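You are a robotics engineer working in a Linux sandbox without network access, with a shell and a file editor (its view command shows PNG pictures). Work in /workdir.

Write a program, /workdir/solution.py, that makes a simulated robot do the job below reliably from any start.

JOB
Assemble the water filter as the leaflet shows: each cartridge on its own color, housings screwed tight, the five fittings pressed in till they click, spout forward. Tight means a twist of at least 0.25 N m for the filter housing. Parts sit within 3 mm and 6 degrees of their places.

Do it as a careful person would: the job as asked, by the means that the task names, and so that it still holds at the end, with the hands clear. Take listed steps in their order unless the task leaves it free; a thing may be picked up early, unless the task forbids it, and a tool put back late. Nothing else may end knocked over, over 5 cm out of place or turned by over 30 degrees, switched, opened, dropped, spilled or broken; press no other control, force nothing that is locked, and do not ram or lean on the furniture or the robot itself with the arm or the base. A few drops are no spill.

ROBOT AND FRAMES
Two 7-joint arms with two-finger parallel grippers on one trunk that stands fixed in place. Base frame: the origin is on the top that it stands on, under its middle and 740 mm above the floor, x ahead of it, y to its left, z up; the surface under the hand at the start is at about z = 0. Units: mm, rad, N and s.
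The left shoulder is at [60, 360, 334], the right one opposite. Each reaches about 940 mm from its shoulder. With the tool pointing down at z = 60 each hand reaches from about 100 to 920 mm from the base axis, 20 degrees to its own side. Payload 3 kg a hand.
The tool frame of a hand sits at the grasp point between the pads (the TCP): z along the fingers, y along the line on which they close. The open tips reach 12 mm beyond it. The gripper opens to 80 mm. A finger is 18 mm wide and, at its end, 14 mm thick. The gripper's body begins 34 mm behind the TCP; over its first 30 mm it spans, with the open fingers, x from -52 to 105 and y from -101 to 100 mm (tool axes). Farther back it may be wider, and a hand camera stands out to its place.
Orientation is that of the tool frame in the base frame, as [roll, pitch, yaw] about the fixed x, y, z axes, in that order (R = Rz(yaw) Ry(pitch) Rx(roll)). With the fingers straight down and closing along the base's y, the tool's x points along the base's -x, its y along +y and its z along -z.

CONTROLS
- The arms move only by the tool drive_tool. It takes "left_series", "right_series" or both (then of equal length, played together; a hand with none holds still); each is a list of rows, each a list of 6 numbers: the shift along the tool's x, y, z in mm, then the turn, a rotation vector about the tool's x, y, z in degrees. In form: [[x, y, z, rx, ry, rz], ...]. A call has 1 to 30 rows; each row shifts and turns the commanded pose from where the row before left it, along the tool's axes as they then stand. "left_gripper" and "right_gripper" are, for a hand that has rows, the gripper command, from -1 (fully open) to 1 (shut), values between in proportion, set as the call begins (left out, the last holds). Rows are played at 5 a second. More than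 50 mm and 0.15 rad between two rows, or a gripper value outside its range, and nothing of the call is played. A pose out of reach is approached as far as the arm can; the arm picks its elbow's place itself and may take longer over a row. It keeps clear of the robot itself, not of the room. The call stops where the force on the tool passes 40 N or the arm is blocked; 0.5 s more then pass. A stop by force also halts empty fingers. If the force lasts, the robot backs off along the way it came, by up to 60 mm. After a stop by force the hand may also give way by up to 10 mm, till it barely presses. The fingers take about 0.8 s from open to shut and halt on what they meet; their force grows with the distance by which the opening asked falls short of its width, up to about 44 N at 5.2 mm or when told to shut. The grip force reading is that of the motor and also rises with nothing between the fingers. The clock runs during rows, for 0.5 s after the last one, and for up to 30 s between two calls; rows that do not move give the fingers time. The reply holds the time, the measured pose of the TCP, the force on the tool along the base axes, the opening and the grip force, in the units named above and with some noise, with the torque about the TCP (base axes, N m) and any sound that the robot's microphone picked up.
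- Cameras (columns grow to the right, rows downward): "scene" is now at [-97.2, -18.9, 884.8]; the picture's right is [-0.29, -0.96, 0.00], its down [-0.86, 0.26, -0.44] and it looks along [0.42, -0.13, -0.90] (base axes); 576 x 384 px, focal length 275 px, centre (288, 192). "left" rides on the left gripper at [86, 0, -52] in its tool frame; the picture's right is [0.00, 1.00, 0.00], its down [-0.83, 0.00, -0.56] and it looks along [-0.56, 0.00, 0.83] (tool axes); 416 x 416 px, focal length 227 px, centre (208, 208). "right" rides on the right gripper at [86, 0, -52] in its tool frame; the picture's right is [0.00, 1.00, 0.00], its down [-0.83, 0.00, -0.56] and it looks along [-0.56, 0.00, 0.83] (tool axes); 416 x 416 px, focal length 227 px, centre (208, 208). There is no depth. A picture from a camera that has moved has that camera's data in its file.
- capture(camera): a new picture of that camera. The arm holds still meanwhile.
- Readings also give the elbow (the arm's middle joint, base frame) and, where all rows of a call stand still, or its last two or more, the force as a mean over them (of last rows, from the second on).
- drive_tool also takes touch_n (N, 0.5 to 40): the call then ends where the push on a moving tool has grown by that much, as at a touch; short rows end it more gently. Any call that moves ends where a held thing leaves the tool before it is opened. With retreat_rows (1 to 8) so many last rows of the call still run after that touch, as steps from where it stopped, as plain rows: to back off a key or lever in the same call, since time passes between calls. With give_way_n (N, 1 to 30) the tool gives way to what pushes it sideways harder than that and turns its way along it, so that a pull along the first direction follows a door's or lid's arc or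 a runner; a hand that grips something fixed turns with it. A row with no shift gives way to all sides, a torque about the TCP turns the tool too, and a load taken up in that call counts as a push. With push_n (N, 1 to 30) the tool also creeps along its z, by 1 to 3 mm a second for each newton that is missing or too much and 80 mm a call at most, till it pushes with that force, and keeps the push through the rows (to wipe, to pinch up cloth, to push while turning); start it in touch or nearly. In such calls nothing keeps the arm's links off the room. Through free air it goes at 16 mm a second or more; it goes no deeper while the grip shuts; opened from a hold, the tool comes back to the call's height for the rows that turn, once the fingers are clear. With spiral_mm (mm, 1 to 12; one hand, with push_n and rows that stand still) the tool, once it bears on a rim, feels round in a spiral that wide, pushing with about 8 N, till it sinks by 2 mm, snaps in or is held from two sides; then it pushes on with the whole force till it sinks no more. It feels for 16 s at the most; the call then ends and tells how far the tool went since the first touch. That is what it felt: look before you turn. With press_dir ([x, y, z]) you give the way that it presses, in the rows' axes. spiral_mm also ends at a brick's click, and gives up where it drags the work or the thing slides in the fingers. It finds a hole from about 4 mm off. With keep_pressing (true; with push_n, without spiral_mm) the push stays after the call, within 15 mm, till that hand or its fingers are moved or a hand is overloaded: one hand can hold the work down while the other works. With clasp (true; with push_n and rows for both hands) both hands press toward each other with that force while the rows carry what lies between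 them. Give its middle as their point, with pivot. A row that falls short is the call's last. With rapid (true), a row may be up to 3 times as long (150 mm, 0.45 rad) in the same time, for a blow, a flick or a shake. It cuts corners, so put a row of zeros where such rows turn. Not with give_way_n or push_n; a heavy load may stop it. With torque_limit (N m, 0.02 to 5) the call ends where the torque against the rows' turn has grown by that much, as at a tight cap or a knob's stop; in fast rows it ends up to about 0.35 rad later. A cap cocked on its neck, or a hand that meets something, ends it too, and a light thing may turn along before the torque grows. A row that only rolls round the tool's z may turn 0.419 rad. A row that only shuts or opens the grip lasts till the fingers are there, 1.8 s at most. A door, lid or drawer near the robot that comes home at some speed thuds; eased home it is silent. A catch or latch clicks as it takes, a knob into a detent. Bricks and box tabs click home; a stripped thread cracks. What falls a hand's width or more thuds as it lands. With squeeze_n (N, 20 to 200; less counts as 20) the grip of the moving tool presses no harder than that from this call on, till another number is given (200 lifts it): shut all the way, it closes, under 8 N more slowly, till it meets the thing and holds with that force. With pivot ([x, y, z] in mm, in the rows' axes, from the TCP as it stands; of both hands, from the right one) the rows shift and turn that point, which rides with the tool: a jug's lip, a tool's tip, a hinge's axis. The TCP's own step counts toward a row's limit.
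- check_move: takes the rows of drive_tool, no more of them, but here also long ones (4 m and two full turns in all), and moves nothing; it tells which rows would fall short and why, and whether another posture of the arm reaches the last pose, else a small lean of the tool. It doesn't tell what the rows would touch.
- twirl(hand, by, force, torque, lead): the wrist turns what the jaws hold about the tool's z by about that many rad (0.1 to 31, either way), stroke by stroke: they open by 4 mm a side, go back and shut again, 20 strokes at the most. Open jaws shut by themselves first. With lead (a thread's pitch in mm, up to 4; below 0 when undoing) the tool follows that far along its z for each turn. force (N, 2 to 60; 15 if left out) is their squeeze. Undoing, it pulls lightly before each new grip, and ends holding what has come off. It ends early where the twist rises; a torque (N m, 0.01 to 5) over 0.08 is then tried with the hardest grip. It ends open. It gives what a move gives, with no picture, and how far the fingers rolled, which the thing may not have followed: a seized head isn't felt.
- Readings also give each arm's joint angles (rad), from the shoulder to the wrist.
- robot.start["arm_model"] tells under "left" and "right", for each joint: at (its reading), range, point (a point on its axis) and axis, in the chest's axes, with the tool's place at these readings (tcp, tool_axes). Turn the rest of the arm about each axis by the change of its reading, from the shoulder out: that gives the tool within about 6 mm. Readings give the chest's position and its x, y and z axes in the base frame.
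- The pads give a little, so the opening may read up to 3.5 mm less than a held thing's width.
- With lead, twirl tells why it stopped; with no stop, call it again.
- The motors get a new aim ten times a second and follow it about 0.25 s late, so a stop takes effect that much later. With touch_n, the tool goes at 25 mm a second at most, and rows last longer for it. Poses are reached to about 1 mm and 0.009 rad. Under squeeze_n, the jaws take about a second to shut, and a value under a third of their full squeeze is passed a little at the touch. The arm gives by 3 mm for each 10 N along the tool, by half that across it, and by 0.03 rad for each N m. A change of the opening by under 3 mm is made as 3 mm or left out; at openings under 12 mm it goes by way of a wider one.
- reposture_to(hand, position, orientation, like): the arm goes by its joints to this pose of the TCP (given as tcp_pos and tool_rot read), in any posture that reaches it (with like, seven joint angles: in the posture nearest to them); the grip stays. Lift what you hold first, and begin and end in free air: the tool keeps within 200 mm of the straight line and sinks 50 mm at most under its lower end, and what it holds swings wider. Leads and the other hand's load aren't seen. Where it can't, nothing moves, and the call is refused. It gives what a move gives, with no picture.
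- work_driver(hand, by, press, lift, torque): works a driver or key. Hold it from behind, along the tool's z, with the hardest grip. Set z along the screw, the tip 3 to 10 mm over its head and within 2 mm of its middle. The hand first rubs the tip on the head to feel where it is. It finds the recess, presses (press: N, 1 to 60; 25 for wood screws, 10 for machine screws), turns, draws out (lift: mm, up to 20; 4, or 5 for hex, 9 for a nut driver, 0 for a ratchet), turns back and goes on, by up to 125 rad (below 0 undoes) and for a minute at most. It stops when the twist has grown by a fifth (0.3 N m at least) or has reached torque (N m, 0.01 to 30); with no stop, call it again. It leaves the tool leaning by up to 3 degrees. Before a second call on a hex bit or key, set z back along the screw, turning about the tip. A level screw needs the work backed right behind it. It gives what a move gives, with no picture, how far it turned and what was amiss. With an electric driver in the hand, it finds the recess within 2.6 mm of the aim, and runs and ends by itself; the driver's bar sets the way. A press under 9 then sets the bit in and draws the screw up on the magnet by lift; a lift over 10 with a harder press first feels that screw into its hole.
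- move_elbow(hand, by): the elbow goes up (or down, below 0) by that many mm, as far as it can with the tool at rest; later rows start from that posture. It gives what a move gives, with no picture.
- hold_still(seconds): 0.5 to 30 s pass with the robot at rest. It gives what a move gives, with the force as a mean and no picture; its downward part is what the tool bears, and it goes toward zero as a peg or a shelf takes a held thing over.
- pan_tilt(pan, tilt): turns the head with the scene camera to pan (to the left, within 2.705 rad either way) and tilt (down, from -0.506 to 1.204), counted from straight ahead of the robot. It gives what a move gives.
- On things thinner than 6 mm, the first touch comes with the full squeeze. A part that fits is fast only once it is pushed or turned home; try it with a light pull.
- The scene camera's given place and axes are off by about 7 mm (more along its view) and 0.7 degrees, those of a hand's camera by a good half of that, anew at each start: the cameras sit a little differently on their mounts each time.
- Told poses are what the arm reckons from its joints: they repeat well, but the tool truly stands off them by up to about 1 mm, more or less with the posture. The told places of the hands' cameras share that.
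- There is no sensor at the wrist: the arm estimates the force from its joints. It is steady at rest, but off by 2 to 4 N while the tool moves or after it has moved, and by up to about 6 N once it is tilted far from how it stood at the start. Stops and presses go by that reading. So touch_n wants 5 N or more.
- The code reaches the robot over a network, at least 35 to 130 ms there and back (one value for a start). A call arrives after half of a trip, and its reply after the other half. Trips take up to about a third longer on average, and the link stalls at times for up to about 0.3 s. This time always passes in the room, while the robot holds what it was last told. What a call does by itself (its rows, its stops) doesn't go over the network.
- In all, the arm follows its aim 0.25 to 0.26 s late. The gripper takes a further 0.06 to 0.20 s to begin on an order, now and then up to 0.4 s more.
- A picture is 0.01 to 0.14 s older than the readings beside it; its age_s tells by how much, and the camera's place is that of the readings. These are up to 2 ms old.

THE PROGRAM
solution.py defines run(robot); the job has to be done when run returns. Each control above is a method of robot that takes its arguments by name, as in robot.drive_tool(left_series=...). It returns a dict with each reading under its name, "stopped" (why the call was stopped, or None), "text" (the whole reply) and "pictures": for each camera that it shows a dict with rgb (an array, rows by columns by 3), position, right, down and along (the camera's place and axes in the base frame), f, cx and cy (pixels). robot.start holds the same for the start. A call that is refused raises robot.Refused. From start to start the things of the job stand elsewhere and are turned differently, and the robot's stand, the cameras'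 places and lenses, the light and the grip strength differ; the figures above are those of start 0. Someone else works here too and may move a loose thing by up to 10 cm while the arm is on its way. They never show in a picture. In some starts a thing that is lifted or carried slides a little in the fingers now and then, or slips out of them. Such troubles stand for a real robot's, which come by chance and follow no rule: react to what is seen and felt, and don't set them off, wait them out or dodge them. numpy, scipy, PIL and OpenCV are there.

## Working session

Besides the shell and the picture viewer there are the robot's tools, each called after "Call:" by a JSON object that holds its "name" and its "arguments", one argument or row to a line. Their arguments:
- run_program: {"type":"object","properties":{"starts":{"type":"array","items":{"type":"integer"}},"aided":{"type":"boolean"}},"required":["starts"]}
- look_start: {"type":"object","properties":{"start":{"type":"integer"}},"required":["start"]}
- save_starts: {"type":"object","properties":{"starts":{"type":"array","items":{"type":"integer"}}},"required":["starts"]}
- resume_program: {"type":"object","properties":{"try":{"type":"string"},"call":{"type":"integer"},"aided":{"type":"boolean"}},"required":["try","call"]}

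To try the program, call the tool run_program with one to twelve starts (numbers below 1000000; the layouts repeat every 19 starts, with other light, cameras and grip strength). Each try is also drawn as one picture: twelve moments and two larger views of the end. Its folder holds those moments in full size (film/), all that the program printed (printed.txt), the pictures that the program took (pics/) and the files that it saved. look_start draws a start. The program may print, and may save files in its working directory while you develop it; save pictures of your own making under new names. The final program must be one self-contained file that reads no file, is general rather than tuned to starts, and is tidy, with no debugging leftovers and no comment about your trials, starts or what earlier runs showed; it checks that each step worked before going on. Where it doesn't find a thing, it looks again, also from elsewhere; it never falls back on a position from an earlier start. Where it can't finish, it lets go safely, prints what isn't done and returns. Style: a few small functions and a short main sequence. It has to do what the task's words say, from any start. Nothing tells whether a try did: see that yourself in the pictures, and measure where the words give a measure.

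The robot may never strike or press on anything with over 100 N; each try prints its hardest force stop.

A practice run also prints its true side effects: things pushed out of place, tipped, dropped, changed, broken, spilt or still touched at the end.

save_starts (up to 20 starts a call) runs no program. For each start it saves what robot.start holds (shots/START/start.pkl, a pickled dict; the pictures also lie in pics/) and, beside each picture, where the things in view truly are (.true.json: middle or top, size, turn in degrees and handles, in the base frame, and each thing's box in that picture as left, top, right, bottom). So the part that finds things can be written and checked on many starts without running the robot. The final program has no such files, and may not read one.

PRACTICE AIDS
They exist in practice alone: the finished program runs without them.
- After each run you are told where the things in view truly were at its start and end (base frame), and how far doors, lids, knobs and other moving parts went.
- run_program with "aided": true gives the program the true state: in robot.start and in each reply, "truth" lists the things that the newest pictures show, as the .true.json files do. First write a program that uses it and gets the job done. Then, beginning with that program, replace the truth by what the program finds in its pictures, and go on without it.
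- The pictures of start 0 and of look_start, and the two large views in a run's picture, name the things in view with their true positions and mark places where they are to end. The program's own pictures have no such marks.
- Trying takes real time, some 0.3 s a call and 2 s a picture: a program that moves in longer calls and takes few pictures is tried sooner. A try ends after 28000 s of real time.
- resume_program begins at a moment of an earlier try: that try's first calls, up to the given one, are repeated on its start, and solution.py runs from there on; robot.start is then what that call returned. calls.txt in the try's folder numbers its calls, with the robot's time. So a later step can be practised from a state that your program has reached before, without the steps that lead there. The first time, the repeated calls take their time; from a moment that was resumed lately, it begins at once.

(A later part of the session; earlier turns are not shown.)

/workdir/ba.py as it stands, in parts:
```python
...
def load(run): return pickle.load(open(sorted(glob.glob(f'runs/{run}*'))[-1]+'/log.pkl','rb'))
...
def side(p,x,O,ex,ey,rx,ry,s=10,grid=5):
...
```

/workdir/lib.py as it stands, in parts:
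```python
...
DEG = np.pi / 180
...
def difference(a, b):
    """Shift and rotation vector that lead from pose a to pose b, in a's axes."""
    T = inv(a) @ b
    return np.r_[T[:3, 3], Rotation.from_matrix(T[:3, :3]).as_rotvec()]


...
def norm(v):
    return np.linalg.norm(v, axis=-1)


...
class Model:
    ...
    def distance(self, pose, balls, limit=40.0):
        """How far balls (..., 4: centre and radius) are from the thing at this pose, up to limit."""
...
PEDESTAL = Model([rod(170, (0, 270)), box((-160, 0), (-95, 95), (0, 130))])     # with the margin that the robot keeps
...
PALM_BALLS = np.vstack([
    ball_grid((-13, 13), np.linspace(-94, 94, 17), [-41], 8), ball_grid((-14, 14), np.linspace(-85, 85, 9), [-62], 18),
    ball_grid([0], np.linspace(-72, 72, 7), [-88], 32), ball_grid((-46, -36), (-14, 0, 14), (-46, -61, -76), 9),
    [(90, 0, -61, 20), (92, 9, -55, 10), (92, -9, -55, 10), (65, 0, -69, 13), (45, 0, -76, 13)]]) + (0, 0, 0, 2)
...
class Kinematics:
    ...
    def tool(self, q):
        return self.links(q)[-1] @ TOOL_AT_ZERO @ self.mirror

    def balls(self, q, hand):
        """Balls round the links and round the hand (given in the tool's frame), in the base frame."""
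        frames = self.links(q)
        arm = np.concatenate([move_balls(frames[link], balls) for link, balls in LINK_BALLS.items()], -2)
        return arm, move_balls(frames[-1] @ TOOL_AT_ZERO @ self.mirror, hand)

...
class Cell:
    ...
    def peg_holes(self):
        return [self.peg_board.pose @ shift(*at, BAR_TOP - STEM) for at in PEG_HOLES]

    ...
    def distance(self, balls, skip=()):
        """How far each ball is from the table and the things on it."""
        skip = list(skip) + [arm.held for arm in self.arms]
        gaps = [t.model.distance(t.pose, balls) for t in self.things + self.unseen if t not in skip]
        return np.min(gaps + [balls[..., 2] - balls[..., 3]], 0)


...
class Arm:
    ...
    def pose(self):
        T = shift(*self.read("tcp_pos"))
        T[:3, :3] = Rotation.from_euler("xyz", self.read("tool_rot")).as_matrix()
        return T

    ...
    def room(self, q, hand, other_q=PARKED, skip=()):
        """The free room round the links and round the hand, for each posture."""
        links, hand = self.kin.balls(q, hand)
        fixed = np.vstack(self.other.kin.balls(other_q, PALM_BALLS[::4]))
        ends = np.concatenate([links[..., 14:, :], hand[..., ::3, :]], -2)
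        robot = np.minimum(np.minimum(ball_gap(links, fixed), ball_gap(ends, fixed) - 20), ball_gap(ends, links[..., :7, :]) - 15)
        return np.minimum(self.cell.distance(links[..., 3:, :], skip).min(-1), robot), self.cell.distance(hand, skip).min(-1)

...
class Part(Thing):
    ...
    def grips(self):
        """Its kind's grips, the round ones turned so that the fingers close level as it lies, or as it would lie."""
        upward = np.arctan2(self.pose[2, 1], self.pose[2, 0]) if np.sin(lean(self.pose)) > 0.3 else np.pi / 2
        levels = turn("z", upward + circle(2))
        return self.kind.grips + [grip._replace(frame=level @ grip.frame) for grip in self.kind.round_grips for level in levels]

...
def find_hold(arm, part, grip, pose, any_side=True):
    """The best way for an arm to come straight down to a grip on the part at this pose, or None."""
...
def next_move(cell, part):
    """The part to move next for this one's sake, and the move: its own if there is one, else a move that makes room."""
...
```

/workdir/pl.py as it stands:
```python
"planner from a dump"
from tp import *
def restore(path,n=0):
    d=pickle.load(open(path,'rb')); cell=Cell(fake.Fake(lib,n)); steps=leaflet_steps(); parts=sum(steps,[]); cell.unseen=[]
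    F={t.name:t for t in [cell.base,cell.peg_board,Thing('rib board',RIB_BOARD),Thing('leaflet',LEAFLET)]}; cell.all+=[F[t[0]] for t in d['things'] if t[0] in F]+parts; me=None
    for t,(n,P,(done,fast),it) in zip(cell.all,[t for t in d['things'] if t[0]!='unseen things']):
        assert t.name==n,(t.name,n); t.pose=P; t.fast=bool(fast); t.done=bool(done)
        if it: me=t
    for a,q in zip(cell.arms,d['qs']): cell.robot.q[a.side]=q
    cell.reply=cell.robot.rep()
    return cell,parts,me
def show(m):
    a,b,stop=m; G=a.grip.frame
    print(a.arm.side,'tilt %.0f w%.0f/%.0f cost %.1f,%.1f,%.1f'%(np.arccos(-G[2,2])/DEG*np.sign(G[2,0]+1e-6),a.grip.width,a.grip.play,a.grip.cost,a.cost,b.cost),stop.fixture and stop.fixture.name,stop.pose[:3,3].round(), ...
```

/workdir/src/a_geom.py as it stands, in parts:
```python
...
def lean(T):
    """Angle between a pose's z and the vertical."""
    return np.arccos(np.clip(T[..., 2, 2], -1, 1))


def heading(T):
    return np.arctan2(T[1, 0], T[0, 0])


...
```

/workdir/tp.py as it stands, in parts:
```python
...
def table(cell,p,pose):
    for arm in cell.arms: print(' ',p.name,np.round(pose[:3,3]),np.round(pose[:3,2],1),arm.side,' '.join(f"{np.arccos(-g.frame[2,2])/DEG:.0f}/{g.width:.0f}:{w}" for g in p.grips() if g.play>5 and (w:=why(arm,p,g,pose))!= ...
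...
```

```bash
cd /workdir && cat src/c_*.py | sed -n 1,130p; python3 - <<'EOF'
import pickle,numpy as np
np.set_printoptions(precision=2,suppress=True,linewidth=200)
L=pickle.load(open('/workdir/runs/040_start152/moves.pkl','rb'))
for e in L:
    if 707<=e['n']<=730: print(e['n'],e['side'][0],e['q'],'->',e['goal'],'got',None if e['got'] is None else e['got']-e['goal'])
EOF
grep -n PEG_HOLES src/b_*
```

```text
# ---------------------------------------------------------------- the arms and hands
# Figures are those of the right arm, stretched straight up, from its shoulder; the left is its mirror image.

JOINT_AXES = "zyzyzyz"
JOINT_POINTS = np.array([(0, 0, 0), (0, 0, 0), (0, 0, 316), (82.5, 0, 316), (0, 0, 700), (0, 0, 700), (-88, 0, 807)])
TOOL_AT_ZERO = shift(-88, 0, 907)
JOINT_LOW = np.array([-2.862, -1.727, -2.862, 0.105, -2.862, -0.575, -3.647])
JOINT_HIGH = np.array([2.862, 1.727, 2.862, 3.036, 2.862, 3.124, 2.076])
JOINT_WEIGHT = np.array([1.2, 1.2, 1.0, 1.0, 0.7, 0.7, 0.5])
PARKED = np.array([0.45, -0.4, -1.3, 1.6, 0.0, 1.6, -0.4])
LINK_BALLS = {
    1: [(0, 55, 0, 62), (0, -55, 0, 62), (0, 0, 100, 62), (0, 0, 170, 60)],
    2: [(0, 0, 235, 60), (45, 25, 285, 60), (82, 55, 316, 56)],
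    3: [(82, -55, 316, 56), (45, -25, 350, 60), (0, 0, 410, 60)],
    4: [(0, 0, 470, 58), (0, 35, 520, 52), (0, 70, 570, 42), (0, 85, 620, 38), (0, 65, 665, 50), (0, 65, 700, 58)],
    5: [(0, 0, 700, 52), (-45, 0, 700, 52), (-88, 0, 680, 50), (-88, 0, 725, 48)],
    6: [(-88, 0, 760, 48), (-88, 0, 785, 47), (-88, -65, 775, 30)],
}
LINK_BALLS = {link: np.array(balls, float) for link, balls in LINK_BALLS.items()}
PALM_BALLS = np.vstack([
    ball_grid((-13, 13), np.linspace(-94, 94, 17), [-41], 8), ball_grid((-14, 14), np.linspace(-85, 85, 9), [-62], 18),
    ball_grid([0], np.linspace(-72, 72, 7), [-88], 32), ball_grid((-46, -36), (-14, 0, 14), (-46, -61, -76), 9),
    [(90, 0, -61, 20), (92, 9, -55, 10), (92, -9, -55, 10), (65, 0, -69, 13), (45, 0, -76, 13)]]) + (0, 0, 0, 2)
CAMERA_MOUNT = shift(86, 0, -52) @ turn("y", -34.2 * DEG) @ turn("z", np.pi / 2)
DOWN = turn("y", np.pi)


def finger_pieces(opening):
    """The two fingers, each as its tip, its slanted middle and its root."""
    y = opening / 2
    return [box((-9.5, 9.5), (y + a, y + b), z, frame=turn("z", side)) for side in (0, np.pi)
            for a, b, z in ((0, 14, (-9, 12)), (6, 22, (-22, -9)), (10, 27, (-40, -22)))]


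def hand_balls(opening):
    """Balls and points that outline the hand at this opening, in the tool's frame."""
    y = opening / 2
    finger = np.vstack([ball_grid((-9, 0, 9), (y, y + 7, y + 14), (12, 5, -2, -9), 0),
                        ball_grid((-4, 4), [y + 14], [-17], 8), ball_grid((-3, 3), [y + 18], [-28], 9)])
    return np.vstack([finger, finger * (1, -1, 1, 1), PALM_BALLS])


def body_balls(model):
    """Balls that fill a model, for when it is carried."""
    balls = []
    for piece in model.hull:
        r, h = max(piece.half[:2]), piece.half[2]
        along = np.linspace(-1, 1, int(2 * h / r) + 2) * max(h - 0.6 * r, 0)
        balls.append(move_balls(piece.frame, ball_grid([0], [0], along, 1.15 * r)))
    return np.vstack(balls)


class Kinematics:
    """Forward and inverse kinematics of one arm, for many postures at once."""

    def __init__(self, side):
        self.mirror = np.diag([1.0, -1.0 if side == "left" else 1.0, 1.0, 1.0])
        self.shoulder = self.mirror @ shift(60, -360, 334)

    def links(self, q):
        frames, T = [], self.shoulder
        for j, (axis, point) in enumerate(zip(JOINT_AXES, JOINT_POINTS)):
            step = turn(axis, q[..., j])
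            step[..., :3, 3] = point - step[..., :3, :3] @ point
            T = T @ step
            frames.append(T)
        return frames

    def tool(self, q):
        return self.links(q)[-1] @ TOOL_AT_ZERO @ self.mirror

    def balls(self, q, hand):
        """Balls round the links and round the hand (given in the tool's frame), in the base frame."""
        frames = self.links(q)
        arm = np.concatenate([move_balls(frames[link], balls) for link, balls in LINK_BALLS.items()], -2)
        return arm, move_balls(frames[-1] @ TOOL_AT_ZERO @ self.mirror, hand)

    def postures(self, pose, spare=0.14):
        """Postures that reach a tool pose and stay off the joints' limits, swept over the last joint."""
        T = inv(self.shoulder) @ pose @ self.mirror
        q7 = np.tile(np.arange(JOINT_LOW[6] + spare, JOINT_HIGH[6] - spare, 0.04), 2)
        R6 = T[:3, :3] @ turn("z", -q7)[:, :3, :3]
        v = -np.einsum("nji,nj->ni", R6, T[:3, 3] + R6 @ (88, 0, -207))
        upper, fore = np.hypot(82.5, 316), np.hypot(82.5, 384)
        with np.errstate(invalid="ignore"):
            q4 = np.arccos(((v ** 2).sum(1) - upper ** 2 - fore ** 2) / (2 * upper * fore))
            q4 += np.arctan2(82.5, 316) + np.arctan2(82.5, 384)
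            u = turn("y", -q4)[:, :3, :3] @ (-82.5, 0, -316) + (82.5, 0, -384)
            branch = np.repeat([1, -1], len(q7) // 2)
            q6 = branch * np.arccos(u[:, 2] / np.hypot(v[:, 0], v[:, 2])) - np.arctan2(v[:, 0], v[:, 2])
        w = np.einsum("nij,nj->ni", turn("y", q6)[:, :3, :3], v)
        q5 = np.arctan2(0, u[:, 0]) - np.arctan2(w[:, 1], w[:, 0])
        R3 = R6 @ (turn("y", -q6) @ turn("z", -q5) @ turn("y", -q4))[:, :3, :3]
        q1, q2, q3 = np.arctan2(R3[:, 1, 2], R3[:, 0, 2]), lean(R3), np.arctan2(R3[:, 2, 1], -R3[:, 2, 0])
        q = np.c_[q1, q2, q3, q4, q5, q6, q7]
        q = np.vstack([q, q * (1, -1, 1, 1, 1, 1, 1) + (np.pi, 0, np.pi, 0, 0, 0, 0)])
        centre = (JOINT_LOW + JOINT_HIGH) / 2
        q = (q - centre + np.pi) % (2 * np.pi) - np.pi + centre
        return q[(joint_room(q) > spare) & (np.abs(q[:, 2]) < 2.1)]

    def follow(self, q, poses):
        """The postures that the arm takes from q on along a row of tool poses, as far as it can reach them."""
        way, nudges = [], np.vstack([np.zeros(7), np.eye(7) * 1e-4])
        for pose in poses:
            for _ in range(5):
                T = inv(self.tool(q + nudges)) @ pose
                error = np.c_[T[:, :3, 3], 300 * Rotation.from_matrix(T[:, :3, :3]).as_rotvec()]
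                if norm(error[0]) < 0.3:
                    break
                J = (error[0] - error[1:]).T / 1e-4
                q = q + J.T @ np.linalg.solve(J @ J.T + 25 * np.eye(6), error[0])
            if norm(error[0]) > 1 or joint_room(q) < 0.06:
                break
            way.append(q)
        return np.array(way).reshape(-1, 7)


def joint_room(q):
    return np.minimum(q - JOINT_LOW, JOINT_HIGH - q).min(-1)


def effort(a, b):
    return norm((a - b) * JOINT_WEIGHT)


def strain(q):
    """How awkward a posture is: near a joint's limit, twisted, or stretched out."""
    return 6 * np.maximum(0, 0.4 - joint_room(q)) + 0.4 * q[..., 2] ** 2 + 4 * np.maximum(0, 0.95 - q[..., 3])


714 r [-0.45  0.29  0.04  2.39 -0.4   1.7  -0.17] -> [-0.21  0.4  -0.19  2.39 -0.16  1.79 -0.25] got [-0.  0.  0. -0.  0. -0. -0.]
715 r [-0.21  0.4  -0.18  2.39 -0.16  1.78 -0.26] -> [ 0.04  0.51 -0.42  2.39  0.08  1.87 -0.34] got [-0.02 -0.    0.02 -0.   -0.   -0.    0.01]
716 r [ 0.02  0.51 -0.4   2.39  0.07  1.87 -0.33] -> [ 0.28  0.62 -0.65  2.39  0.32  1.96 -0.42] got [-0.03 -0.02  0.03  0.   -0.01 -0.01  0.02]
717 r [ 0.25  0.61 -0.61  2.39  0.31  1.95 -0.39] -> [ 0.52  0.73 -0.88  2.38  0.56  2.05 -0.5 ] got [-0.05 -0.04  0.04  0.   -0.02 -0.03  0.03]
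718 r [ 0.48  0.7  -0.83  2.39  0.54  2.02 -0.46] -> [ 0.66  0.89 -1.01  2.49  0.62  2.11 -0.58] got [-0.04 -0.05  0.03  0.01 -0.01 -0.04  0.04]
719 r [ 0.61  0.84 -0.98  2.5   0.61  2.07 -0.54] -> [ 0.84  1.08 -1.19  2.6   0.7   2.19 -0.69] got [-0.02 -0.07  0.01  0.01 -0.01 -0.05  0.05]
720 r [ 0.81  1.01 -1.18  2.61  0.69  2.14 -0.64] -> [ 1.02  1.28 -1.37  2.71  0.79  2.27 -0.81] got [-0.01 -0.07 -0.    0.01 -0.01 -0.05  0.05]
727 r [ 1.    1.2  -1.38  2.72  0.78  2.22 -0.74] -> [ 0.86  0.88 -1.23  2.6   0.52  1.74 -0.94] got [-0.04 -0.06  0.02  0.   -0.03 -0.03  0.04]
728 r [ 0.82  0.82 -1.21  2.6   0.49  1.71 -0.9 ] -> [ 0.72  0.56 -1.09  2.48  0.26  1.25 -1.13] got [-0.04 -0.04  0.04  0.   -0.04 -0.01  0.03]
729 r [ 0.68  0.52 -1.05  2.48  0.22  1.24 -1.1 ] -> [ 0.6   0.43 -0.72  2.45 -0.08  1.32 -1.5 ] got [-0.05 -0.02  0.04  0.   -0.02 -0.    0.02]
38:BAR_TOP, PEG_HOLES = 25.5, [(-35.2, -84), (-35.2, 76), (-115, -84), (-115, -4), (-115, 76)]
40:PEG_BOARD = Model([SLAB] + BARS + [rod(10.6, (BAR_TOP, BAR_TOP + 0.2), "black", shift(*at)) for at in PEG_HOLES], [SLAB] + BARS,
```

```bash
cd /workdir && cat > t152.py <<'EOF'
from pl import *
np.set_printoptions(precision=2,suppress=True,linewidth=200)
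f=sorted(__import__('glob').glob('runs/040_start152/p*.pkl')); print([x[-8:-4] for x in f])
cell,parts,me=restore('runs/040_start152/p1360.pkl',0); print(me.name,[h[:3,3].round() for h in cell.peg_holes()])
table(cell,me,me.pose)
for g in me.grips():
    for a in cell.arms:
        h=find_hold(a,me,g,me.pose)
        if h: print(a.side,np.arccos(-g.frame[2,2])/DEG,g.width,g.play,g.back,h.cost,h.q)
EOF
OMP_NUM_THREADS=1 python3 t152.py; cat runs/040_*/out.txt runs/035_*/out.txt | grep -c REFUSED;  grep -c REFUSED runs/040_*/out.txt runs/035_*/out.txt | grep -v ':0'
```

```text
['0055', '0200', '0263', '0346', '0378', '0413', '0450', '0481', '0509', '0543', '0572', '0612', '0638', '0684', '0754', '0812', '0871', '0906', '0957', '0998', '1060', '1122', '1182', '1218', '1256', '1326', '1360', '1390', '1419', '1449', '1481', '1512', '1541', '1572', '1604']
filter spout [array([ 269., -538.,   14.]), array([ 270., -378.,   14.]), array([ 190., -538.,   14.]), array([ 190., -458.,   14.]), array([ 190., -378.,   14.])]
  filter spout [ 190. -379.   13.] [-0.  0.  1.] left 30/9:pedestal-9 15/9:pedestal-25 0/9:pedestal-41 15/9:pedestal-59 30/9:pedestal-76 30/9:pedestal-76 15/9:pedestal-59 0/9:pedestal-41 15/9:pedestal-25 30/9:pedestal-9 60/9:pedestal-89 45/9:pedestal-86 45/9:ik 60/9:ik 75/9:ik 55/19:base-6 55/19:pedestal-97 65/19:base-16 65/19:pedestal-103 60/9:pedestal-103 60/9:board-6 60/9:own-1 60/9:pedestal-103 75/9:housing-4 75/9:pedestal-109
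  filter spout [ 190. -379.   13.] [-0.  0.  1.] right 30/9:pedestal-9 15/9:pedestal-25 0/9:pedestal-41 15/9:pedestal-59 30/9:pedestal-76 30/9:pedestal-76 15/9:pedestal-59 0/9:pedestal-41 15/9:pedestal-25 30/9:pedestal-9 60/9:pedestal-89 45/9:pedestal-86 45/9:ik 60/9:rise 75/9:OK3.7 55/19:base-6 55/19:pedestal-97 65/19:base-16 65/19:pedestal-103 60/9:pedestal-103 60/9:board-6 60/9:own-1 60/9:pedestal-103 75/9:housing-4 75/9:pedestal-109
right 74.99999999999999 8.6 10 0 3.7153201222753562 [ 1.07  1.3  -1.4   2.73  0.81  2.28 -0.81]
right 74.99999999999999 8.6 5 0 2.990409565901599 [ 1.07  1.3  -1.4   2.73  0.81  2.28 -0.81]
11
runs/040_start152/out.txt:6
runs/040_start93/out.txt:2
runs/035_start95/out.txt:3
```

```bash
cd /workdir && sed -n '100,124p;170,335p' runs/040_start93/out.txt | grep -v "lowered\|stopped in row.*touch$\| survey " | cut -c1-175
```

```text
 #356 refit filter housing 0.29>0.34 by [ 1.1 -0.4  0. ] 0.0deg; at [ 433. -598.   38.] lean 108 err [-1.2  0.6  1.1] tilt 109
 #380 see filter housing 0.41 at [449. 198.  62.] lean 0 err [-0.6 -0.4 -0.5] tilt 0 
#380 t630 MOVE filter housing: left tilt 0 w35/10 cost 0.0,0.2,0.0 rise 44,104 -> filter base [335. -65.  50.] lean 0
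 #388 refit filter housing 0.07>0.07 by [-1.4 -0.7  0. ] 0.0deg; at [448. 197.  62.] lean 0 err [ 27.1 -51.1  -0.5] tilt 2
  #388 SETBACK the filter housing is not where it was
filter housing: the filter housing is not where it was
 #411 see filter housing 0.39 at [419. 249.  62.] lean 0 err [-1.1 -0.1 -0.5] tilt 0 
 #419 see tap knob 0.03 at [305. 232.  26.] lean 180 err [-67.3 892.2   9.6] tilt 180 
 #424 see tap knob 0.19 at [393. 223.  25.] lean 90 err [ 20.9 882.7   8.6] tilt 180 (170, 170)
 #450 see tap knob 0.19 at [316. 852.  15.] lean 90 err [ -55.8 1511.8   -1.5] tilt 180 
  #450 SETBACK it was not found
 #464 see filter housing 0.46 at [ 418. -460.   38.] lean 90 err [-0.3  0.7 -0.5] tilt 90 
#673 t1306 MOVE inlet elbow: right tilt 90 w40/10 cost 2.0,0.4,0.0 rise 44,44 -> None [382. 132.  19.] lean 90
 #677 refit inlet elbow 0.53>0.63 by [ 0.3 -0.8  0. ] 0.0deg; at [ 167. -597.    9.] lean 90 hd -6 err [-1.5 -0.4  0. ] tilt 90 yaw 266
 #703 see inlet elbow 0.46 at [390. 154.  19.] lean 90 hd -0 err [-1.3 -0.2 -0. ] tilt 90 yaw -88 
  slow plan 28
#703 t1361 MOVE inlet elbow: right tilt -45 w34/10 cost 0.4,0.0,0.0 rise 44,44 -> None [ 530. -540.    9.] lean 90
 #707 refit inlet elbow 0.58>0.73 by [-1.   0.2  0. ] 0.0deg; at [389. 154.  19.] lean 90 hd -0 err [-2.3  0.  -0. ] tilt 90 yaw -88
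 #736 see inlet elbow 0.48 at [ 547. -548.    9.] lean 90 hd -89 err [-1.6  0.3  0. ] tilt 90 yaw 182 
#736 t1434 MOVE inlet elbow: right tilt -45 w34/10 cost 0.4,0.0,0.0 rise 44,44 -> None [381. 172.  19.] lean 90
 #740 refit inlet elbow 0.64>0.70 by [0.1 0.5 0. ] 0.0deg; at [ 547. -547.    9.] lean 90 hd -89 err [-1.5  0.8  0. ] tilt 90 yaw 182
 #771 see inlet elbow 0.40 at [386. 148.  19.] lean 90 hd -136 err [-1.6  0.1 -0. ] tilt 90 yaw 136 
  slow plan 36
#771 t1499 MOVE inlet elbow: right tilt -45 w34/10 cost 0.4,0.0,0.1 rise 44,44 -> None [ 542. -528.    9.] lean 90
 #774 refit inlet elbow 0.55>0.63 by [0.5 0.1 0. ] 0.0deg; at [387. 148.  19.] lean 90 hd -136 err [-1.   0.3 -0. ] tilt 90 yaw 136
 #802 see inlet elbow 0.48 at [ 550. -548.    9.] lean 90 hd -135 err [-2.1  0.6  0. ] tilt 90 yaw 136 
  slow plan 18
#802 t1572 MOVE inlet elbow: right tilt -45 w34/10 cost 0.4,0.0,0.5 rise 44,44 -> None [410. 144.  19.] lean 90
 #806 refit inlet elbow 0.59>0.73 by [0.6 0.8 0. ] 0.0deg; at [ 551. -548.    9.] lean 90 hd -135 err [-1.5  1.3  0. ] tilt 90 yaw 136
 #836 see inlet elbow 0.40 at [388. 158.  19.] lean 90 hd 89 err [-1.4  0.9 -0. ] tilt 90 yaw 2 
  slow plan 43
#836 t1640 MOVE inlet elbow: right tilt -60 w34/10 cost 0.5,0.0,0.1 rise 44,44 -> None [ 530. -556.    9.] lean 90
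 #841 refit inlet elbow 0.40>0.45 by [ 0.6 -0.8  0. ] 0.0deg; at [388. 157.  19.] lean 90 hd 89 err [-0.7  0.1 -0. ] tilt 90 yaw 2
 #868 see inlet elbow 0.53 at [ 548. -548.    9.] lean 90 hd -47 err [-2.1 -0.5  0. ] tilt 90 yaw 224 
  slow plan 16
#868 t1715 MOVE inlet elbow: right tilt 110 w34/10 cost 0.8,0.0,0.0 rise 44,44 -> None [370. 161.  19.] lean 90
 #873 refit inlet elbow 0.80>0.78 by [ 0.3 -0.1  0. ] 0.0deg; at [ 548. -549.    9.] lean 90 hd -47 err [-1.8 -0.6  0. ] tilt 90 yaw 224
 #905 see pressure gauge 0.50 at [ 172. -463.   14.] lean 55 err [-1.5  0.4  1. ] tilt 55 
#905 t1793 MOVE pressure gauge: right tilt -75 w38/10 cost 2.7,4.1,0.8 rise 44,44 -> None [480. 222.  14.] lean 55
 #913 refit pressure gauge 0.44>0.44 by [ 1.4 -0.6  0. ] 0.0deg; at [ 173. -463.   14.] lean 55 err [-0.1 -0.2  1. ] tilt 55
 #944 see pressure gauge 0.27 at [488. 232.  24.] lean 55 err [-1.8  0.3  0.9] tilt 55 
 #949 see pressure gauge 0.34 at [489. 232.  24.] lean 55 err [-0.9 -0.1  1. ] tilt 55 (170, 170)
 #959 see pressure gauge 0.29 at [489. 233.  24.] lean 55 err [-0.7  1.   0.9] tilt 55 
 #984 see pressure gauge 0.51 at [490. 232.  24.] lean 55 err [0.4 0.2 0.9] tilt 55 
#984 t1959 MOVE pressure gauge: left tilt 45 w38/10 cost 0.4,0.1,0.0 rise 44,68 -> filter base [258. -96.  41.] lean 0
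 #988 refit pressure gauge 0.54>0.82 by [-0.1  0.7  0. ] 0.0deg; at [490. 233.  24.] lean 55 err [0.3 0.9 0.9] tilt 55
 #1000 refit filter base 0.22>0.76 by [ 2.4 -0.9  0. ] 0.4deg; at [ 304. -149.   32.] lean 0 hd 1 err [ 0.2 -0.7 -0.5] tilt 0 yaw 1
  #1004 t1994 drive20 l [255.6 -94.5  75.2] F [ 2. -1.  1.] op 36.5 the left went: [0.7, 0.4, -10.6] heard: snap stopped in row 8: sank/held
 #1017 refit filter base 0.30>0.54 by [ 2.  -0.4  0. ] 0.4deg; at [ 304. -148.   32.] lean 0 hd 1 err [-0.2 -0.2 -0.5] tilt 0 yaw 1
 #1017 see pressure gauge 0.60 at [259. -96.  59.] lean 0 err [ 0.  -0.4  0.1] tilt 0 
 #1028 see flush stopper 0.68 at [ 295. -402.   20.] lean 82 err [ 0.3  0.3 -0.5] tilt 82 
#1028 t2034 MOVE flush stopper: right tilt 90 w32/5 cost 4.0,4.2,1.0 rise 44,44 -> None [ 441. -397.   17.] lean 82
 #1040 refit flush stopper 0.59>0.72 by [-0.9  0.5  0. ] 0.0deg; at [ 294. -401.   20.] lean 82 err [-0.6  0.7 -0.5] tilt 82
  #1051 t2072 repos r [ 483.3 -402.6   89.9] F [-1.  3.  2.] op 0.0 stopped: the held thing left the tool
  #1051 SETBACK it slipped out of the fingers
flush stopper: it slipped out of the fingers
 #1081 see tap knob 0.13 at [299. 231.  25.] lean 90 err [-73.5 891.1   8.6] tilt 180 
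 #1086 see tap knob 0.15 at [262.  78.  25.] lean 90 err [-110.4  738.2    8.6] tilt 180 (170, 170)
 #1094 see tap knob 0.11 at [255.  63.  33.] lean 90 err [-117.1  722.8   16.6] tilt 180 
 #1122 see tap knob 0.39 at [ 370. -659.   16.] lean 180 err [-1.7  1.  -0.4] tilt 180 
 #1131 see flush stopper 0.00  
 #1136 see flush stopper 0.73 at [ 539. -363.   10.] lean 82 err [-1.6  0.5 -0.5] tilt 82 (170, 170)
 #1145 see flush stopper 0.65 at [ 540. -363.   10.] lean 82 err [-1.3  0.2 -0.5] tilt 82 
 #1156 see tap knob 0.40 at [ 370. -659.   16.] lean 180 err [-1.7  0.7 -0.4] tilt 180 
#1156 t2231 MOVE tap knob: right tilt -135 w29/10 cost 0.8,0.0,1.0 rise 44,44 -> None [480. 217.  32.] lean 104
 #1161 refit tap knob 0.52>0.58 by [0.8 0.6 0. ] 0.0deg; at [ 371. -659.   16.] lean 180 err [-0.9  1.3 -0.4] tilt 180
 #1190 see tap knob 0.48 at [480. 228.  25.] lean 90 err [-0.6  0.5 -0.4] tilt 90 
#1190 t2283 MOVE tap knob: right tilt -75 w29/10 cost 0.7,0.0,0.0 rise 44,44 -> None [ 534. -548.   15.] lean 90
 #1194 refit tap knob 0.38>0.48 by [-0.6 -0.   0. ] 0.0deg; at [480. 228.  25.] lean 90 err [-1.3  0.5 -0.4] tilt 90
 #1221 see tap knob 0.35 at [ 555. -548.   16.] lean 180 err [5.2 0.4 0.6] tilt 90 
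#1221 t2330 MOVE tap knob: right tilt -135 w29/10 cost 0.8,0.0,1.0 rise 44,44 -> None [480. 217.  32.] lean 104
 #1227 refit tap knob 0.29>0.28 by [ 0.2 -0.   0. ] 0.0deg; at [ 555. -548.   16.] lean 180 err [5.4 0.4 0.6] tilt 90
 #1255 see tap knob 0.39 at [474. 241.  26.] lean 180 err [-7.1  1.7  3.6] tilt 57 
#1255 t2380 MOVE tap knob: left tilt -135 w29/10 cost 0.8,0.0,1.0 rise 44,44 -> None [491. 243.  32.] lean 104
 #1264 refit tap knob 0.25>0.36 by [2.2 0.5 0. ] 0.0deg; at [476. 241.  26.] lean 180 err [-4.9  2.1  3.6] tilt 57
 #1286 see tap knob 0.52 at [484. 234.  25.] lean 90 err [ 0.4 -0.8 -0.4] tilt 90 
#1286 t2431 MOVE tap knob: right tilt 60 w29/10 cost 0.5,1.0,0.4 rise 44,44 -> peg board [ 319. -380.   14.] lean 0
 #1295 refit tap knob 0.40>0.40 by [-2.2  0.6  0. ] 0.0deg; at [482. 235.  25.] lean 90 err [-1.8 -0.2 -0.4] tilt 90
 #1309 refit peg board 0.31>0.34 by [-0.1  2.2  0. ] 0.4deg; at [ 354. -454.   13.] lean 0 hd 1 err [-1.   1.1 -0.2] tilt 0 yaw 0
  #1313 t2477 drive8 r [ 322.2 -381.2   39.8] F [-0.  1.  4.] op 28.3 the right went: [1.5, -2.1, -11.2] stopped in row 8: sank/held
 #1332 see tap knob 0.52 at [ 320. -380.   28.] lean 0 err [-0.1 -0.3 -1.5] tilt 0 
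#1332 t2510 MOVE tap knob: left tilt -10 w29/10 cost 0.1,0.3,1.8 rise 68,44 -> filter base [ 260. -205.   41.] lean 0
 #1336 refit tap knob 0.37>0.42 by [-0.3  0.3  0. ] 0.0deg; at [ 320. -380.   28.] lean 0 err [-0.4 -0.1 -1.5] tilt 0
 #1353 refit filter base 0.41>0.47 by [0.7 0.  0. ] 0.2deg; at [ 304. -148.   32.] lean 0 hd 1 err [-0.3  0.  -0.5] tilt 0 yaw 1
  #1357 t2548 drive20 l [ 261.3 -204.3   66. ] F [ 2. -2. -2.] op 29.2 the left went: [0.5, 0.3, -10.0] heard: snap stopped in row 8: sank/held
 #1366 refit filter base 0.50>0.60 by [1.  0.4 0. ] 0.1deg; at [ 304. -148.   32.] lean 0 hd 1 err [ 0.   0.4 -0.5] tilt 0 yaw 1
 #1366 see tap knob 0.77 at [ 261. -204.   56.] lean 0 err [ 0.1 -0.4 -1.3] tilt 0 
 #1376 see inlet elbow 0.51 at [391. 152.  19.] lean 90 hd -90 err [-0.3 -0.3 -0. ] tilt 90 yaw 179 
#1376 t2576 MOVE inlet elbow: right tilt 60 w34/10 cost 0.5,0.9,0.0 rise 44,44 -> peg board [ 319. -380.   14.] lean 0
 #1385 refit inlet elbow 0.24>0.25 by [ 0.2 -0.   0. ] 0.0deg; at [391. 152.  19.] lean 90 hd -90 err [-0.1 -0.3 -0. ] tilt 90 yaw 179
 #1397 refit peg board 0.18>0.35 by [-1.2  2.6  0. ] 0.4deg; at [ 353. -454.   13.] lean 0 hd 1 err [-1.1  0.5 -0.2] tilt 0 yaw 0
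 #1417 see inlet elbow 0.54 at [ 321. -372.   34.] lean 0 hd 72 err [-0.6 -0.1 -1.2] tilt 0 yaw -19 
#1417 t2643 MOVE inlet elbow: left tilt -10 w34/10 cost 0.1,2.7,2.9 rise 80,44 -> filter base [258. -41.  41.] lean 0
 #1423 refit inlet elbow 0.66>0.69 by [-0.3 -0.1  0. ] 0.0deg; at [ 321. -372.   34.] lean 0 hd 72 err [-0.9 -0.3 -1.2] tilt 0 yaw -19
 #1436 refit filter base 0.38>0.49 by [ 0.3 -0.6  0. ] 0.2deg; at [ 303. -149.   32.] lean 0 hd 1 err [-0.7 -0.6 -0.5] tilt 0 yaw 1
 #1450 refit filter base 0.42>0.54 by [ 1.1 -0.5  0. ] 0.2deg; at [ 304. -149.   32.] lean 0 hd 1 err [ 0.1 -0.5 -0.5] tilt 0 yaw 1
 #1450 see inlet elbow 0.52 at [258. -32.  62.] lean 0 hd 91 err [ 0.  -0.5 -1.1] tilt 0 yaw 0 
#1450 t2696 POKE inlet elbow
 #1455 refit inlet elbow 0.80>0.77 by [-0.2  0.1  0. ] 0.0deg; at [258. -32.  62.] lean 0 hd 91 err [-0.1 -0.4 -1.1] tilt 0 yaw 0
  #1459 t2714 drive22 l [258.3 -41.3  94.5] F [-4.  5. 21.] op 0.0 heard: snap
 #1472 refit filter base 0.41>0.48 by [ 1.1 -0.5  0. ] 0.0deg; at [ 304. -148.   32.] lean 0 hd 1 err [ 0.  -0.5 -0.5] tilt 0 yaw 1
 #1472 see inlet elbow 0.79 at [259. -32.  60.] lean 0 hd 91 err [-0.2 -0.4 -2. ] tilt 0 yaw 0 
 #1487 see flush stopper 0.71 at [ 539. -363.   10.] lean 82 err [-1.8 -0.4 -0.5] tilt 82 
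#1487 t2759 MOVE flush stopper: right tilt 60 w22/5 cost 2.5,3.3,3.5 rise 56,44 -> filter base [ 259. -153.   41.] lean 0
 #1493 refit flush stopper 0.55>0.83 by [-1.   1.1  0. ] 0.0deg; at [ 538. -362.   10.] lean 82 err [-2.8  0.8 -0.5] tilt 82
  #1507 reposture_to REFUSED it found no way there; nothing moved
  #1507 t2791 drive r [259.   15.1 254. ] F [-1.  2.  0.] op 20.6 stopped in row 2: the arm was blocked (arm near the robot's body)
  #1508 SETBACK the arm was stopped on its way
flush stopper: the arm was stopped on its way
 #1552 see flush stopper 0.66 at [ 541. -364.   10.] lean 82 err [-1.5  1.   0.5] tilt 83 
#1552 t2854 MOVE flush stopper: right tilt 60 w22/10 cost 0.5,6.2,6.7 rise 56,44 -> filter base [ 259. -152.   41.] lean 0
 #1558 refit flush stopper 0.63>0.78 by [-1.5  0.2  0. ] 0.0deg; at [ 539. -364.   10.] lean 82 err [-3.   1.3  0.5] tilt 83
  #1571 reposture_to REFUSED it found no way there; nothing moved
 #1580 refit filter base 0.33>0.46 by [-1.1 -0.1  0. ] 0.2deg; at [ 302. -148.   32.] lean 0 hd 1 err [-2.1  0.5 -0.5] tilt 0 yaw 1
 #1601 refit filter base 0.42>0.52 by [ 1.  -0.5  0. ] 0.0deg; at [ 304. -148.   32.] lean 0 hd 1 err [-0.   0.1 -0.5] tilt 0 yaw 1
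 #1601 see flush stopper 0.84 at [ 260. -153.   57.] lean 0 err [ 0.3 -0.6 -0.4] tilt 0 
 #1615 see filter spout 0.57 at [ 294. -539.   74.] lean 2 hd 0 err [-0.1  0.2 -0.2] tilt 2 yaw 1 
#1615 t2957 MOVE filter spout: right tilt 45 w9/10 cost 1.0,0.0,0.2 rise 68,68 -> peg board [ 317. -379.   14.] lean 0
 #1619 refit filter spout 0.30>0.43 by [-1.4  1.2  0. ] 0.0deg; at [ 292. -538.   74.] lean 2 hd 0 err [-1.6  1.4 -0.2] tilt 2 yaw 1
 #1628 refit peg board 0.32>0.33 by [-0.5  0.7  0. ] 0.5deg; at [ 353. -454.   13.] lean 0 hd 1 err [-1.2 -1.  -0.2] tilt 0 yaw 0
 #1645 see filter spout 0.61 at [ 294. -366.   74.] lean 2 hd -28 err [-1.5  0.5 -0.2] tilt 2 yaw -28 
#1645 t3005 MOVE filter spout: left tilt 0 w9/10 cost 0.0,0.1,0.0 rise 56,56 -> filter base [ 261. -256.   41.] lean 0
```

```bash
cd /workdir && grep -n -A32 "^def cheapest_path" src/a_geom.py; cat > t93.py <<'EOF'
from pl import *
import inspect
_cp=lib.cheapest_path
def cp(cost,true,limit):
    k=[0]
    def t(a,b): k[0]+=1; return true(a,b)
    p=_cp(cost,t,limit); fr=inspect.currentframe().f_back.f_locals
    if 'holders' in fr:
        n=fr['n']; print('  evals',k[0],'path',[('%s%.0f/%.0f'%(fr['holders'][i-n][0].side[0],np.arccos(-fr['holders'][i-n][1].frame[2,2])/DEG,fr['holders'][i-n][1].width) if i>=n else '%s%s l%.0f h%.0f'%('H' if fr['stops'][i].fixture else '',fr['stops'][i].pose[:2,3].round().astype(int),lean(fr['stops'][i].pose)/DEG,heading(fr['stops'][i].pose)/DEG)) for i in p or []], sum(true(a,b) for a,b in zip(p,p[1:])) if p else '')
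    return p
lib.cheapest_path=cp; lib.locate=lambda c,p:None
for f in sys.argv[2:]:
    cell,parts,me=restore(f'runs/{sys.argv[1]}/p{f}.pkl',int(sys.argv[1].split('start')[1])%19); print(f,me.name); t=time.time()
    try: p,m=next_move(cell,me); print(p.name,'%.0fs'%(time.time()-t),end=' '); show(m)
    except Setback as e: print(e)
EOF
OMP_NUM_THREADS=1 python3 t93.py 040_start93 0673 0703 0736 0771 0802 0836 0868
```

```text
203:def cheapest_path(cost, true_cost, patience):
204-    """The cheapest path from node 0 to node 1, or None.
205-
206-    cost holds a guess for each edge (0: no edge); true_cost is asked only for edges on promising paths.
207-    """
208-    known = np.zeros(cost.shape, bool)
209-    for _ in range(patience):
210-        lengths, previous = dijkstra(cost, directed=False, indices=1, return_predecessors=True)
211-        if np.isinf(lengths[0]):
212-            break
213-        path = [0]
214-        while path[-1] != 1:
215-            path.append(previous[path[-1]])
216-        for a, b in zip(path, path[1:]):
217-            if not known[a, b]:
218-                guess, known[a, b], known[b, a] = max(cost[a, b], cost[b, a]), True, True
219-                cost[a, b] = cost[b, a] = true_cost(a, b)
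220-                if not 0 < cost[a, b] <= guess:
221-                    break
222-        else:
223-            return path
224-    return None
225-
226-
0673 inlet elbow
  evals 750 path ['[ 156 -616] l90 h-6', 'r90/40', '[382 132] l90 h0', 'r60/34', 'H[ 239 -540] l0 h-30', 'r45/34', 'H[ 239 -380] l0 h30', 'r10/34', 'H[ 239 -460] l0 h0', 'r10/34', 'H[257 -40] l0 h90'] 51.67901436065165
inlet elbow 7s right tilt 90 w40/10 cost 2.0,0.4,0.0 None [382. 132.  19.] lean 90 hd 0
0703 inlet elbow
  evals 818 path [] 
  evals 818 path [] 
  evals 4 path ['[382 134] l90 h-0', 'r45/34', '[ 530 -540] l90 h-90', '[382 134] l90 h-0'] 5.110932915057667
inlet elbow 25s right tilt -45 w34/10 cost 0.4,0.0,0.0 None [ 530. -540.    9.] lean 90 hd -90
0736 inlet elbow
  evals 816 path [] 
  evals 3 path ['[ 527 -540] l90 h-89', 'r45/34', '[381 172] l90 h-134', '[ 527 -540] l90 h-89'] 4.889886239132638
inlet elbow 10s right tilt -45 w34/10 cost 0.4,0.0,0.0 None [381. 172.  19.] lean 90 hd -134
0771 inlet elbow
  evals 818 path [] 
  evals 818 path [] 
  evals 9 path ['[378 168] l90 h-136', 'r45/34', '[ 530 -539] l90 h-91', '[378 168] l90 h-136'] 5.112021613266562
inlet elbow 22s right tilt -45 w34/10 cost 0.4,0.0,0.0 None [ 530. -539.    9.] lean 90 hd -91
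0802 inlet elbow
  evals 816 path [] 
  evals 5 path ['[ 542 -529] l90 h-135', 'r45/34', '[410 144] l90 h90', '[ 542 -529] l90 h-135'] 5.419068632859324
inlet elbow 11s right tilt -45 w34/10 cost 0.4,0.0,0.5 None [410. 144.  19.] lean 90 hd 90
0836 inlet elbow
  evals 815 path [] 
  evals 815 path [] 
  evals 6 path ['[407 150] l90 h89', 'r45/34', '[ 530 -540] l90 h-91', '[407 150] l90 h89'] 5.1700136191437105
inlet elbow 25s right tilt -45 w34/10 cost 0.4,0.1,0.0 None [ 530. -540.    9.] lean 90 hd -91
0868 inlet elbow
  evals 819 path [] 
  evals 3 path ['[ 528 -556] l90 h-47', 'r110/34', '[370 161] l90 h-92', '[ 528 -556] l90 h-47'] 5.245244546650822
inlet elbow 9s right tilt 110 w34/10 cost 0.8,0.0,0.0 None [370. 161.  19.] lean 90 hd -92
```

```bash
cd /workdir && cat > t152.py <<'EOF'
from pl import *
np.set_printoptions(precision=2,suppress=True,linewidth=200)
cell,parts,me=restore('runs/040_start152/p0754.pkl',0); arm=cell.arms[1]
L=pickle.load(open('/workdir/runs/040_start152/moves.pkl','rb'))
for e in L:
    if e['n'] in (720,773,776,779,1079,1082,1085):
        a,b=arm.kin.tool(e['q']),arm.kin.tool(e['goal']); la,lb=arm.kin.balls(np.array([e['q'],e['goal']]),PALM_BALLS)[0]
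        print(e['n'],a[:3,3],b[:3,3],difference(a,b)[3:]/DEG,'room',np.array(arm.room(e['q'],e['hand'])),np.array(arm.room(e['goal'],e['hand'])),'dev %.0f'%norm(la-lb)[2:].max(),
          'ped',[PEDESTAL.distance(cell.pedestals[1].pose,np.vstack(arm.kin.balls(q,e['hand']))[7:]).min().round() for q in (e['q'],e['goal'])])
EOF
OMP_NUM_THREADS=1 python3 t152.py; sed -n '770,783p' runs/040_start152/calls.txt; grep -n "PEDESTAL\b\|^POLE" src/b_*
```

```text
720 [ 200.52 -378.15  149.99] [ 189.13 -379.63  162.15] [ -3.82 -10.31  -0.25] room [40.  -6.6] [ 25.58 -14.04] dev 99 ped [np.float64(25.0), np.float64(16.0)]
773 [ 307.62 -432.1   204.63] [ 188.16 -377.46  161.82] [-14.68  -0.18  21.9 ] room [40. 40.] [20.58 17.35] dev 214 ped [np.float64(40.0), np.float64(17.0)]
776 [ 188.73 -377.46  162.47] [ 188.16 -377.46  161.82] [-0.2  -0.14  0.03] room [21.99 17.93] [20.58 17.35] dev 186 ped [np.float64(18.0), np.float64(17.0)]
779 [ 187.98 -377.24  161.41] [ 185.15 -377.81  166.1 ] [1.   0.94 0.06] room [22.07 17.06] [18.18 14.58] dev 115 ped [np.float64(17.0), np.float64(15.0)]
1079 [ 309.79 -433.24  206.7 ] [ 188.09 -377.5   161.78] [-14.75   0.56  21.99] room [40. 40.] [21.42 17.02] dev 211 ped [np.float64(40.0), np.float64(17.0)]
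1082 [ 188.94 -377.77  162.14] [ 188.09 -377.5   161.78] [0.1  0.04 0.11] room [22.87 17.89] [21.42 17.02] dev 175 ped [np.float64(18.0), np.float64(17.0)]
1085 [ 187.23 -377.75  161.9 ] [ 184.58 -378.01  166.16] [0.81 0.93 0.44] room [22.35 16.22] [18.9 13.8] dev 115 ped [np.float64(16.0), np.float64(14.0)]
770 1461.6 s reposture_to
771 1463.4 s reposture_to
772 1465.1 s reposture_to
773 1467.9 s drive_tool
774 1470.3 s drive_tool
775 1472.3 s drive_tool
776 1473.2 s drive_tool
777 1474.0 s drive_tool
778 1475.1 s drive_tool
779 1475.9 s drive_tool
780 1476.7 s drive_tool
781 1477.4 s drive_tool
782 1478.4 s drive_tool
783 1480.3 s reposture_to
64:POLE = Model([rod(120, (0, 110)), box((0, 88), (-60, 60), (0, 110)), rod(56, (0, 1000)), box((-180, 60), (-90, 90), (800, 1000))])
65:PEDESTAL = Model([rod(170, (0, 270)), box((-160, 0), (-95, 95), (0, 130))])     # with the margin that the robot keeps
```

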